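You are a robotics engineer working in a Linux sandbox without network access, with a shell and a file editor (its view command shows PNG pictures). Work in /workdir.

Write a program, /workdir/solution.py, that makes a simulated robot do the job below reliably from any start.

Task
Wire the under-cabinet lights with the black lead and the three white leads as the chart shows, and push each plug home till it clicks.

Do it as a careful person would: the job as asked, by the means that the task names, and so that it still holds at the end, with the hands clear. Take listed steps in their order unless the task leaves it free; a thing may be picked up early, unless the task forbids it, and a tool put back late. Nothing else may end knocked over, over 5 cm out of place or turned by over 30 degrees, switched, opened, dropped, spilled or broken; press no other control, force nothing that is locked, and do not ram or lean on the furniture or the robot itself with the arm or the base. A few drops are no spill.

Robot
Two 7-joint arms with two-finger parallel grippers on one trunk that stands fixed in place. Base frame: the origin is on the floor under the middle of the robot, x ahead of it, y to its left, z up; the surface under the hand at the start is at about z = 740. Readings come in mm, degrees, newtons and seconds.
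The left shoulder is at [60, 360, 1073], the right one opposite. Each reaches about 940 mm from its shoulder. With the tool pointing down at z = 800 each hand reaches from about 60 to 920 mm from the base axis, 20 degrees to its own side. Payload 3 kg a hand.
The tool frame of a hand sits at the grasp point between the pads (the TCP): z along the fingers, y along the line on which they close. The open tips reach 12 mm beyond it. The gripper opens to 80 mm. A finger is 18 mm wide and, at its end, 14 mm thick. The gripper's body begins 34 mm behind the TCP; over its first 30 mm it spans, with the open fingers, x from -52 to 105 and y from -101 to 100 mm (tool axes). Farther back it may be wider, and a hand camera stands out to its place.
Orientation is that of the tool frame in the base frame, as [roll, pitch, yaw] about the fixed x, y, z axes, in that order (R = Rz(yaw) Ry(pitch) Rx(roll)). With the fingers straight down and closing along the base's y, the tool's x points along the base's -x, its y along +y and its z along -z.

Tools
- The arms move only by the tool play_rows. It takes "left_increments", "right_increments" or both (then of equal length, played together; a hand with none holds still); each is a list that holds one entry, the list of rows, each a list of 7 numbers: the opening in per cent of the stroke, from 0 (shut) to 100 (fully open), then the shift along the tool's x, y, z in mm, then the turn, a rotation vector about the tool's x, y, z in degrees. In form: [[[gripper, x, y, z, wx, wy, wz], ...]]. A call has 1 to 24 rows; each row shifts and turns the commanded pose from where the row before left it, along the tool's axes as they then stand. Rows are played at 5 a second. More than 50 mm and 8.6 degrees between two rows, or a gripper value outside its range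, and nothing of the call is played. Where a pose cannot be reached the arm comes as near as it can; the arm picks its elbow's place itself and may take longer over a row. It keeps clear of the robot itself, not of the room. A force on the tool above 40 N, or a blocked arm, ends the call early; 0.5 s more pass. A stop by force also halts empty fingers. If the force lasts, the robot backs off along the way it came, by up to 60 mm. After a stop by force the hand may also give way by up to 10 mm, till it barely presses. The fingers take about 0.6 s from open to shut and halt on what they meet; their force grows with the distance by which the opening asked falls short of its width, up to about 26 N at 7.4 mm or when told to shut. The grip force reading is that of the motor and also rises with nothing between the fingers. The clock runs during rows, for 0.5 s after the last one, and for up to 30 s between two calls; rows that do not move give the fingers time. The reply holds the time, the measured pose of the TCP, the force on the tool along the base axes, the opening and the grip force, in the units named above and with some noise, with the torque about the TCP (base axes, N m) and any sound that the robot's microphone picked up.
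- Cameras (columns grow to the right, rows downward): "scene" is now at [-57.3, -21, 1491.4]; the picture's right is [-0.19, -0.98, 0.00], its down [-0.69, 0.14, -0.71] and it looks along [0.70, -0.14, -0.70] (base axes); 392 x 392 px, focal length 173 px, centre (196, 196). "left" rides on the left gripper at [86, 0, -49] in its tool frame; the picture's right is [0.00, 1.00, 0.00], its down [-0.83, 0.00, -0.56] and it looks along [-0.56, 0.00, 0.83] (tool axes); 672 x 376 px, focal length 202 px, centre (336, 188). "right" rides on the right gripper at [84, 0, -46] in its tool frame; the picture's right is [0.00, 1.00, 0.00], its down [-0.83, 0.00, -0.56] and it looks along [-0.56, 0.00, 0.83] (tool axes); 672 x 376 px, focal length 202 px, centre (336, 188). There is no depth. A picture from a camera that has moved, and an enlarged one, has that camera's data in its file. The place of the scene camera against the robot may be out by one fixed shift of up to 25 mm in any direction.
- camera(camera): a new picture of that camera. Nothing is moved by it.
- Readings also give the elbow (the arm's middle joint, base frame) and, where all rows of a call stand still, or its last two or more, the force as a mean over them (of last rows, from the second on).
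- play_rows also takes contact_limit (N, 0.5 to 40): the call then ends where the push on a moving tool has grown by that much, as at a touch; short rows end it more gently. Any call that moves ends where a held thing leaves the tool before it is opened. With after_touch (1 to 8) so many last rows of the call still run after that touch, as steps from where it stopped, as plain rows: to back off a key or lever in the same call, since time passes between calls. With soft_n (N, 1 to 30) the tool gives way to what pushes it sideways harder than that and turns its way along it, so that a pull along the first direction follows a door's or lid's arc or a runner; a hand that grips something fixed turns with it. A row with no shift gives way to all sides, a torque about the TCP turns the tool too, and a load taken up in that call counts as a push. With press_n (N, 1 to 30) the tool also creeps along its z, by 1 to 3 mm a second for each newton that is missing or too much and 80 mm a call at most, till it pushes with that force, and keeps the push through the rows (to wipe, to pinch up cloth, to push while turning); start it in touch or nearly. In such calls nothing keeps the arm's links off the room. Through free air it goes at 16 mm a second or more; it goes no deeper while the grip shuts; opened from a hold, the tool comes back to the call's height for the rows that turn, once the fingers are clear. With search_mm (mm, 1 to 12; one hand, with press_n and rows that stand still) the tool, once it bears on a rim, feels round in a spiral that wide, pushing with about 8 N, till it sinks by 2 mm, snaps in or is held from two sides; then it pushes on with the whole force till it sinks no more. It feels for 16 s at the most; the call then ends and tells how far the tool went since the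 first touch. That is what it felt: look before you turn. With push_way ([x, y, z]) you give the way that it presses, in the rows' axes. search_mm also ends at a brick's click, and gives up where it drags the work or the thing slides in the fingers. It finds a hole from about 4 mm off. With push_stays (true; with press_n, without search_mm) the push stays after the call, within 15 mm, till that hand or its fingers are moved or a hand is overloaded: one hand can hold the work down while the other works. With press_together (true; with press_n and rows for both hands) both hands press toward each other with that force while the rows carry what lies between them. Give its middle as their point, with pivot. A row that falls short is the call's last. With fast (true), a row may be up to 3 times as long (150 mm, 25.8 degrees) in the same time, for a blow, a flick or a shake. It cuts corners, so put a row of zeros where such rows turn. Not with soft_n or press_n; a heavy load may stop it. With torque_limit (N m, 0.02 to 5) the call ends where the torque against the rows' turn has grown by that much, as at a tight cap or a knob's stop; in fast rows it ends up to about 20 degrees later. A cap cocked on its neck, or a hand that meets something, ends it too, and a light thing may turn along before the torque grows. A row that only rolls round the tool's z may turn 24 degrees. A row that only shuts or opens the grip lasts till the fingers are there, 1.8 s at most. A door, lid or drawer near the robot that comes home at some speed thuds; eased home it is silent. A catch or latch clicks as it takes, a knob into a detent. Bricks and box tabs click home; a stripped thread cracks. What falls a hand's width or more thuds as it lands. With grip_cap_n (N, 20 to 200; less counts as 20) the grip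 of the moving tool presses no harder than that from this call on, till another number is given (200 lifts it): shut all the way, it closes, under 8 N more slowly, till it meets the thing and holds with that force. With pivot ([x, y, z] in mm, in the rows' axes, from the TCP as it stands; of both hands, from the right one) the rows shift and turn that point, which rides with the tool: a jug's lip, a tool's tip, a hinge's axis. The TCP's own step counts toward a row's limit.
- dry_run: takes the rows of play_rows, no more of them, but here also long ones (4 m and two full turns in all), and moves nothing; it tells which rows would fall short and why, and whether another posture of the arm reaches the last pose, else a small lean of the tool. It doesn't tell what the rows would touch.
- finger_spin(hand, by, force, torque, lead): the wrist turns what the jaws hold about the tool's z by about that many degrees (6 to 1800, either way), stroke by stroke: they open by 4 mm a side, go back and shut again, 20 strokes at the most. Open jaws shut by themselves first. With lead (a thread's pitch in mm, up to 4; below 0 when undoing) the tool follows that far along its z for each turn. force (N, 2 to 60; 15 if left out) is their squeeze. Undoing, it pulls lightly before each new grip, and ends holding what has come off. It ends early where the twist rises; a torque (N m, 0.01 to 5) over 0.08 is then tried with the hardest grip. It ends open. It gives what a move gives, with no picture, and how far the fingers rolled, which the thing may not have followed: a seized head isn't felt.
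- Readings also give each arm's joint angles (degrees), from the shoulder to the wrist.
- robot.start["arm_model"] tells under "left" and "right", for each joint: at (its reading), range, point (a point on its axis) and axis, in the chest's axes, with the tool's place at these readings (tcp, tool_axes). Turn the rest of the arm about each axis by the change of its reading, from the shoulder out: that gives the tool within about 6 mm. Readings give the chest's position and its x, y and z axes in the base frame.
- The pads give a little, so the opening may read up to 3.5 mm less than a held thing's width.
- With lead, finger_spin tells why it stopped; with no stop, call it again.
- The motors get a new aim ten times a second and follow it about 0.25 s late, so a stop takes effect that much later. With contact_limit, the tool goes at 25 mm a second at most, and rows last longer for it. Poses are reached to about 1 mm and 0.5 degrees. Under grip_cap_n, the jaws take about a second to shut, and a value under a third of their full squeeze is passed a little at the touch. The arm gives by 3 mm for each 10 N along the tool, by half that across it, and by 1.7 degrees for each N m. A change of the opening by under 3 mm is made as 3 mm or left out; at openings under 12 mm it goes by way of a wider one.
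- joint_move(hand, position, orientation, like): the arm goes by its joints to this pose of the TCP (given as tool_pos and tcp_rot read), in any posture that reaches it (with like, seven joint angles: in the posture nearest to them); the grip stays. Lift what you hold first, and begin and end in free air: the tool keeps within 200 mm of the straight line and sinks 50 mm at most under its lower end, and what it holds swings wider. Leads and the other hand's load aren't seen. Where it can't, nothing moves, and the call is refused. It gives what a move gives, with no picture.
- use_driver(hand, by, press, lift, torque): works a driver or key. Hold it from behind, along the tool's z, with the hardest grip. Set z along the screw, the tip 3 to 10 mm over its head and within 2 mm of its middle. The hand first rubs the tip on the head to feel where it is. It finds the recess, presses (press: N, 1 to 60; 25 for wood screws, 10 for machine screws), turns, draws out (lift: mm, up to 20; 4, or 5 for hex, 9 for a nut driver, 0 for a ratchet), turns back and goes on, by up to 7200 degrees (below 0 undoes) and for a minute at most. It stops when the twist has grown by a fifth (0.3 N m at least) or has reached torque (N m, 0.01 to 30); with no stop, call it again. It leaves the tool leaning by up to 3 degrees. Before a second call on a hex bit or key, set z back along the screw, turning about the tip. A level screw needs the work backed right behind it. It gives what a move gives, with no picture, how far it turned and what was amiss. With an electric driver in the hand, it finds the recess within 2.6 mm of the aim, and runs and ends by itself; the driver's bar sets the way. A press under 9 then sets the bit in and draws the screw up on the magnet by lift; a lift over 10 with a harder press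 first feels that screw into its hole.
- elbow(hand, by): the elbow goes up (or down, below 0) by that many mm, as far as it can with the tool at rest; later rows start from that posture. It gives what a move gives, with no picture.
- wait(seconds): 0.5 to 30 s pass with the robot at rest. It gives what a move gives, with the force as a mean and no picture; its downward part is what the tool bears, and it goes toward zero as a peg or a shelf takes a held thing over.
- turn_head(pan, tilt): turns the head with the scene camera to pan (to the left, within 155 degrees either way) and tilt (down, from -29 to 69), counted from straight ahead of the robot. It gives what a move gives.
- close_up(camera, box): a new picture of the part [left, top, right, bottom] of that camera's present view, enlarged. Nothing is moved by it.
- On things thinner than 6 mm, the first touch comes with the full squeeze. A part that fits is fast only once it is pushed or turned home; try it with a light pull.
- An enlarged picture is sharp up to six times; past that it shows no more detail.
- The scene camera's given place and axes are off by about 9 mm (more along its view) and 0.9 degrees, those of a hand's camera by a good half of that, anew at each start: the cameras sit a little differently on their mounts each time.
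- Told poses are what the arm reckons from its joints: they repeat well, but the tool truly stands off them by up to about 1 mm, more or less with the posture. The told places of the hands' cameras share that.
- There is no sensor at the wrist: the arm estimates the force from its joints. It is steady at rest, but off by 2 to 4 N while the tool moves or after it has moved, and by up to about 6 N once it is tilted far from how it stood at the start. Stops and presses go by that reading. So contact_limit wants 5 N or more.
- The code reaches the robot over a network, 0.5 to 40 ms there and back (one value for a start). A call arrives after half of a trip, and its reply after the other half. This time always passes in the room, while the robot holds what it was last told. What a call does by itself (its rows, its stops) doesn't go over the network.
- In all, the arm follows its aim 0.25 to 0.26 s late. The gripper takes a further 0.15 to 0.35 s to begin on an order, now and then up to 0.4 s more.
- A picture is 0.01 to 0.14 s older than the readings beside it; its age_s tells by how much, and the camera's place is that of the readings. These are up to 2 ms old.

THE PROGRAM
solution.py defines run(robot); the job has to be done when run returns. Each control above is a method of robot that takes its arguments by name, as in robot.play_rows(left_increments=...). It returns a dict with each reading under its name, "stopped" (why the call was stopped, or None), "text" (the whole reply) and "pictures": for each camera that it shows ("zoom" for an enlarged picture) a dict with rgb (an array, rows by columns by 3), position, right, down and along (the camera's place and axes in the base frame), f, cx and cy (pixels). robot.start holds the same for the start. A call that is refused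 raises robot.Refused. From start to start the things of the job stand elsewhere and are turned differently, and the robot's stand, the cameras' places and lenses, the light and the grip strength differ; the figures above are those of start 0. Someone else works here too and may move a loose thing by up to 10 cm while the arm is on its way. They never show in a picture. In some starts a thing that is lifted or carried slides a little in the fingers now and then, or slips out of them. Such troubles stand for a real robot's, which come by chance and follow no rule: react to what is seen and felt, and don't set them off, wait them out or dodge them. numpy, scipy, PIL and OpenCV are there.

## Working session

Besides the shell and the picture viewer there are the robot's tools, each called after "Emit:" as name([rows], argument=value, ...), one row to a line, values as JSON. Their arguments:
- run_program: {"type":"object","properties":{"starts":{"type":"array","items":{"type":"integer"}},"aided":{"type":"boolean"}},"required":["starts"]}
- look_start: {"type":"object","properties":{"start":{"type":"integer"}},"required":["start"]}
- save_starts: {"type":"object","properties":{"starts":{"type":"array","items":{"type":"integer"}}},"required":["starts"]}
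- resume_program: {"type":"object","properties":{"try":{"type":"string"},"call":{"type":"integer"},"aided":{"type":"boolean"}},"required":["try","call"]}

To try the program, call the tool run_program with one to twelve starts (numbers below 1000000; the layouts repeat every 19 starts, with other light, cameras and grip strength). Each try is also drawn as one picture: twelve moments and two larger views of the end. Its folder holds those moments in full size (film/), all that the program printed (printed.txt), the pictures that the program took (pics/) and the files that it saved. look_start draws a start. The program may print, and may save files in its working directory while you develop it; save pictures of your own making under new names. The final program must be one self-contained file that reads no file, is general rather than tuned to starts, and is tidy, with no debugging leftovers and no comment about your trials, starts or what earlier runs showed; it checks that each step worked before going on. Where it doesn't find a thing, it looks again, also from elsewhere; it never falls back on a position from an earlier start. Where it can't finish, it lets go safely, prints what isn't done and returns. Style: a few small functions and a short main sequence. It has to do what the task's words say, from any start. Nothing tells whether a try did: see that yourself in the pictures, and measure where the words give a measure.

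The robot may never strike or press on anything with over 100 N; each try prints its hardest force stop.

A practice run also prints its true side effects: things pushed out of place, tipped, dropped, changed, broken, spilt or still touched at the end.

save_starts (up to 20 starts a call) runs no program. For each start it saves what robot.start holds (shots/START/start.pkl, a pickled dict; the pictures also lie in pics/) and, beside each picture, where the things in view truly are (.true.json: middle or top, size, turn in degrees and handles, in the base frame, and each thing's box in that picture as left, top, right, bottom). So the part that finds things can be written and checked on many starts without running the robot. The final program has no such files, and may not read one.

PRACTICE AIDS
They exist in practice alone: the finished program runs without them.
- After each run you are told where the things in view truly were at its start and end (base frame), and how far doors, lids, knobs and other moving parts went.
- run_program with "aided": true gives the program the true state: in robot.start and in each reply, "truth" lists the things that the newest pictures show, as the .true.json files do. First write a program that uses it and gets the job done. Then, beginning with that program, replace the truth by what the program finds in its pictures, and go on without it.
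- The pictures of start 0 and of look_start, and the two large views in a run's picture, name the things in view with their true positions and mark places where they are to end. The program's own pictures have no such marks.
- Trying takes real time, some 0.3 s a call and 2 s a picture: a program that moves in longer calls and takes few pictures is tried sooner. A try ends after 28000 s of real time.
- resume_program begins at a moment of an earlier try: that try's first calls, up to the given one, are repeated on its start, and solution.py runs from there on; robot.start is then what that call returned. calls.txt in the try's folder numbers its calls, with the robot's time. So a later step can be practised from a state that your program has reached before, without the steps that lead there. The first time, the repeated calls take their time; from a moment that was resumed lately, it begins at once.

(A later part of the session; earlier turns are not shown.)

View /workdir/v/a.png

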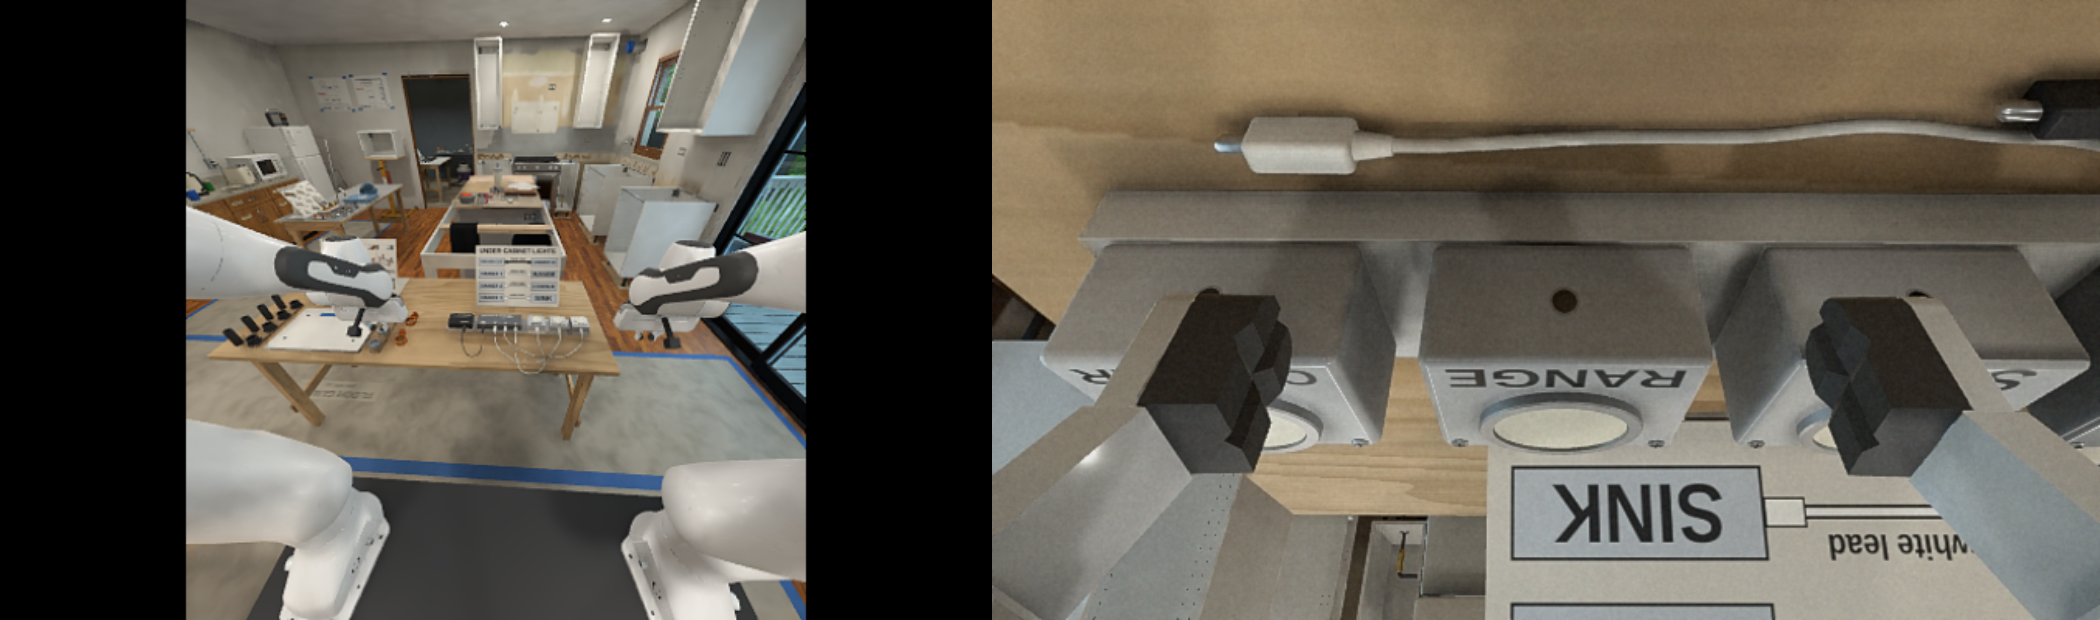

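View /workdir/runs/023_start188/film.png

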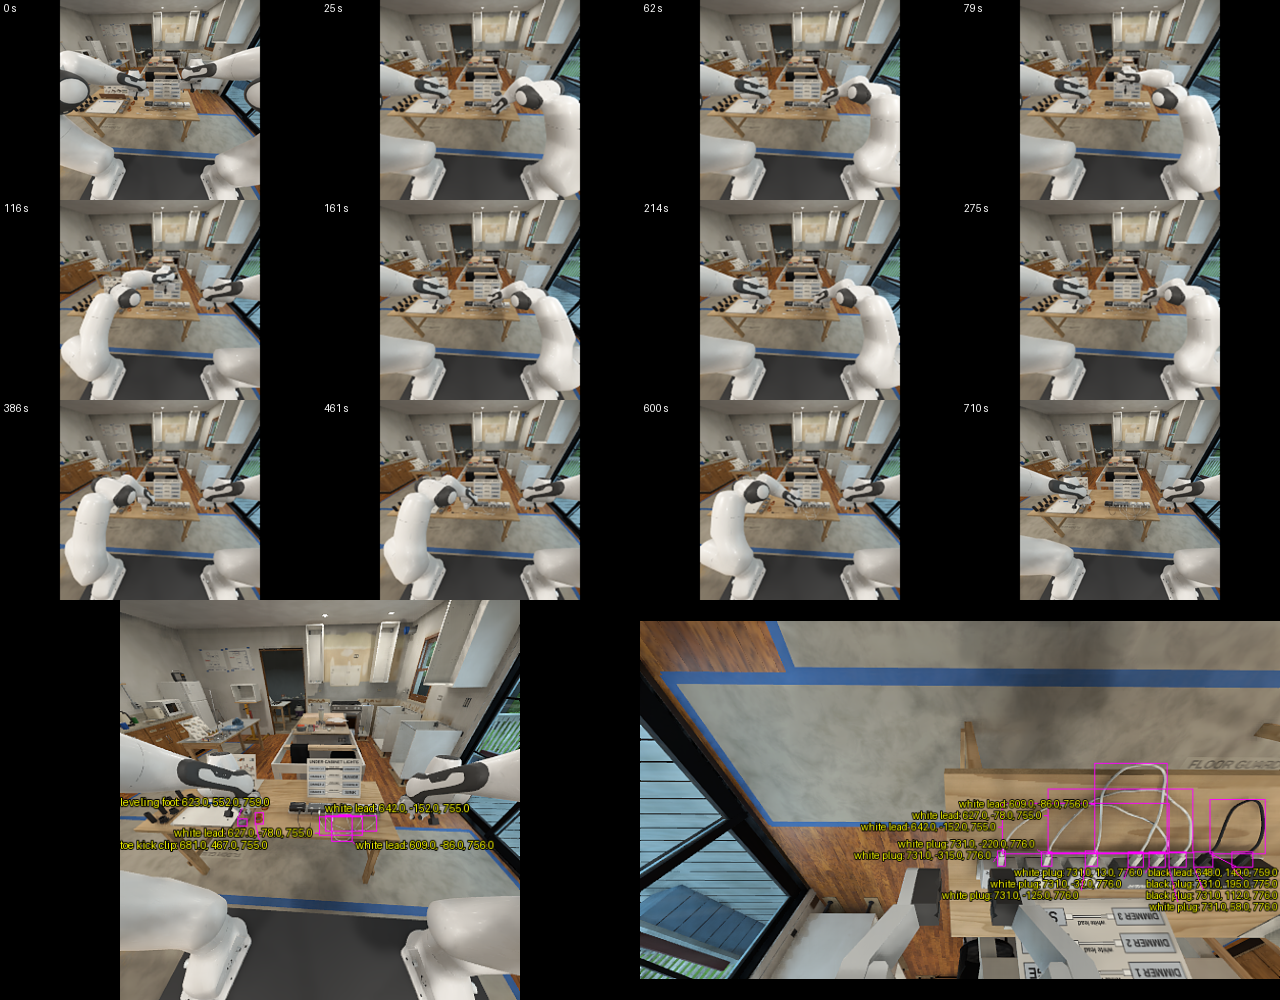

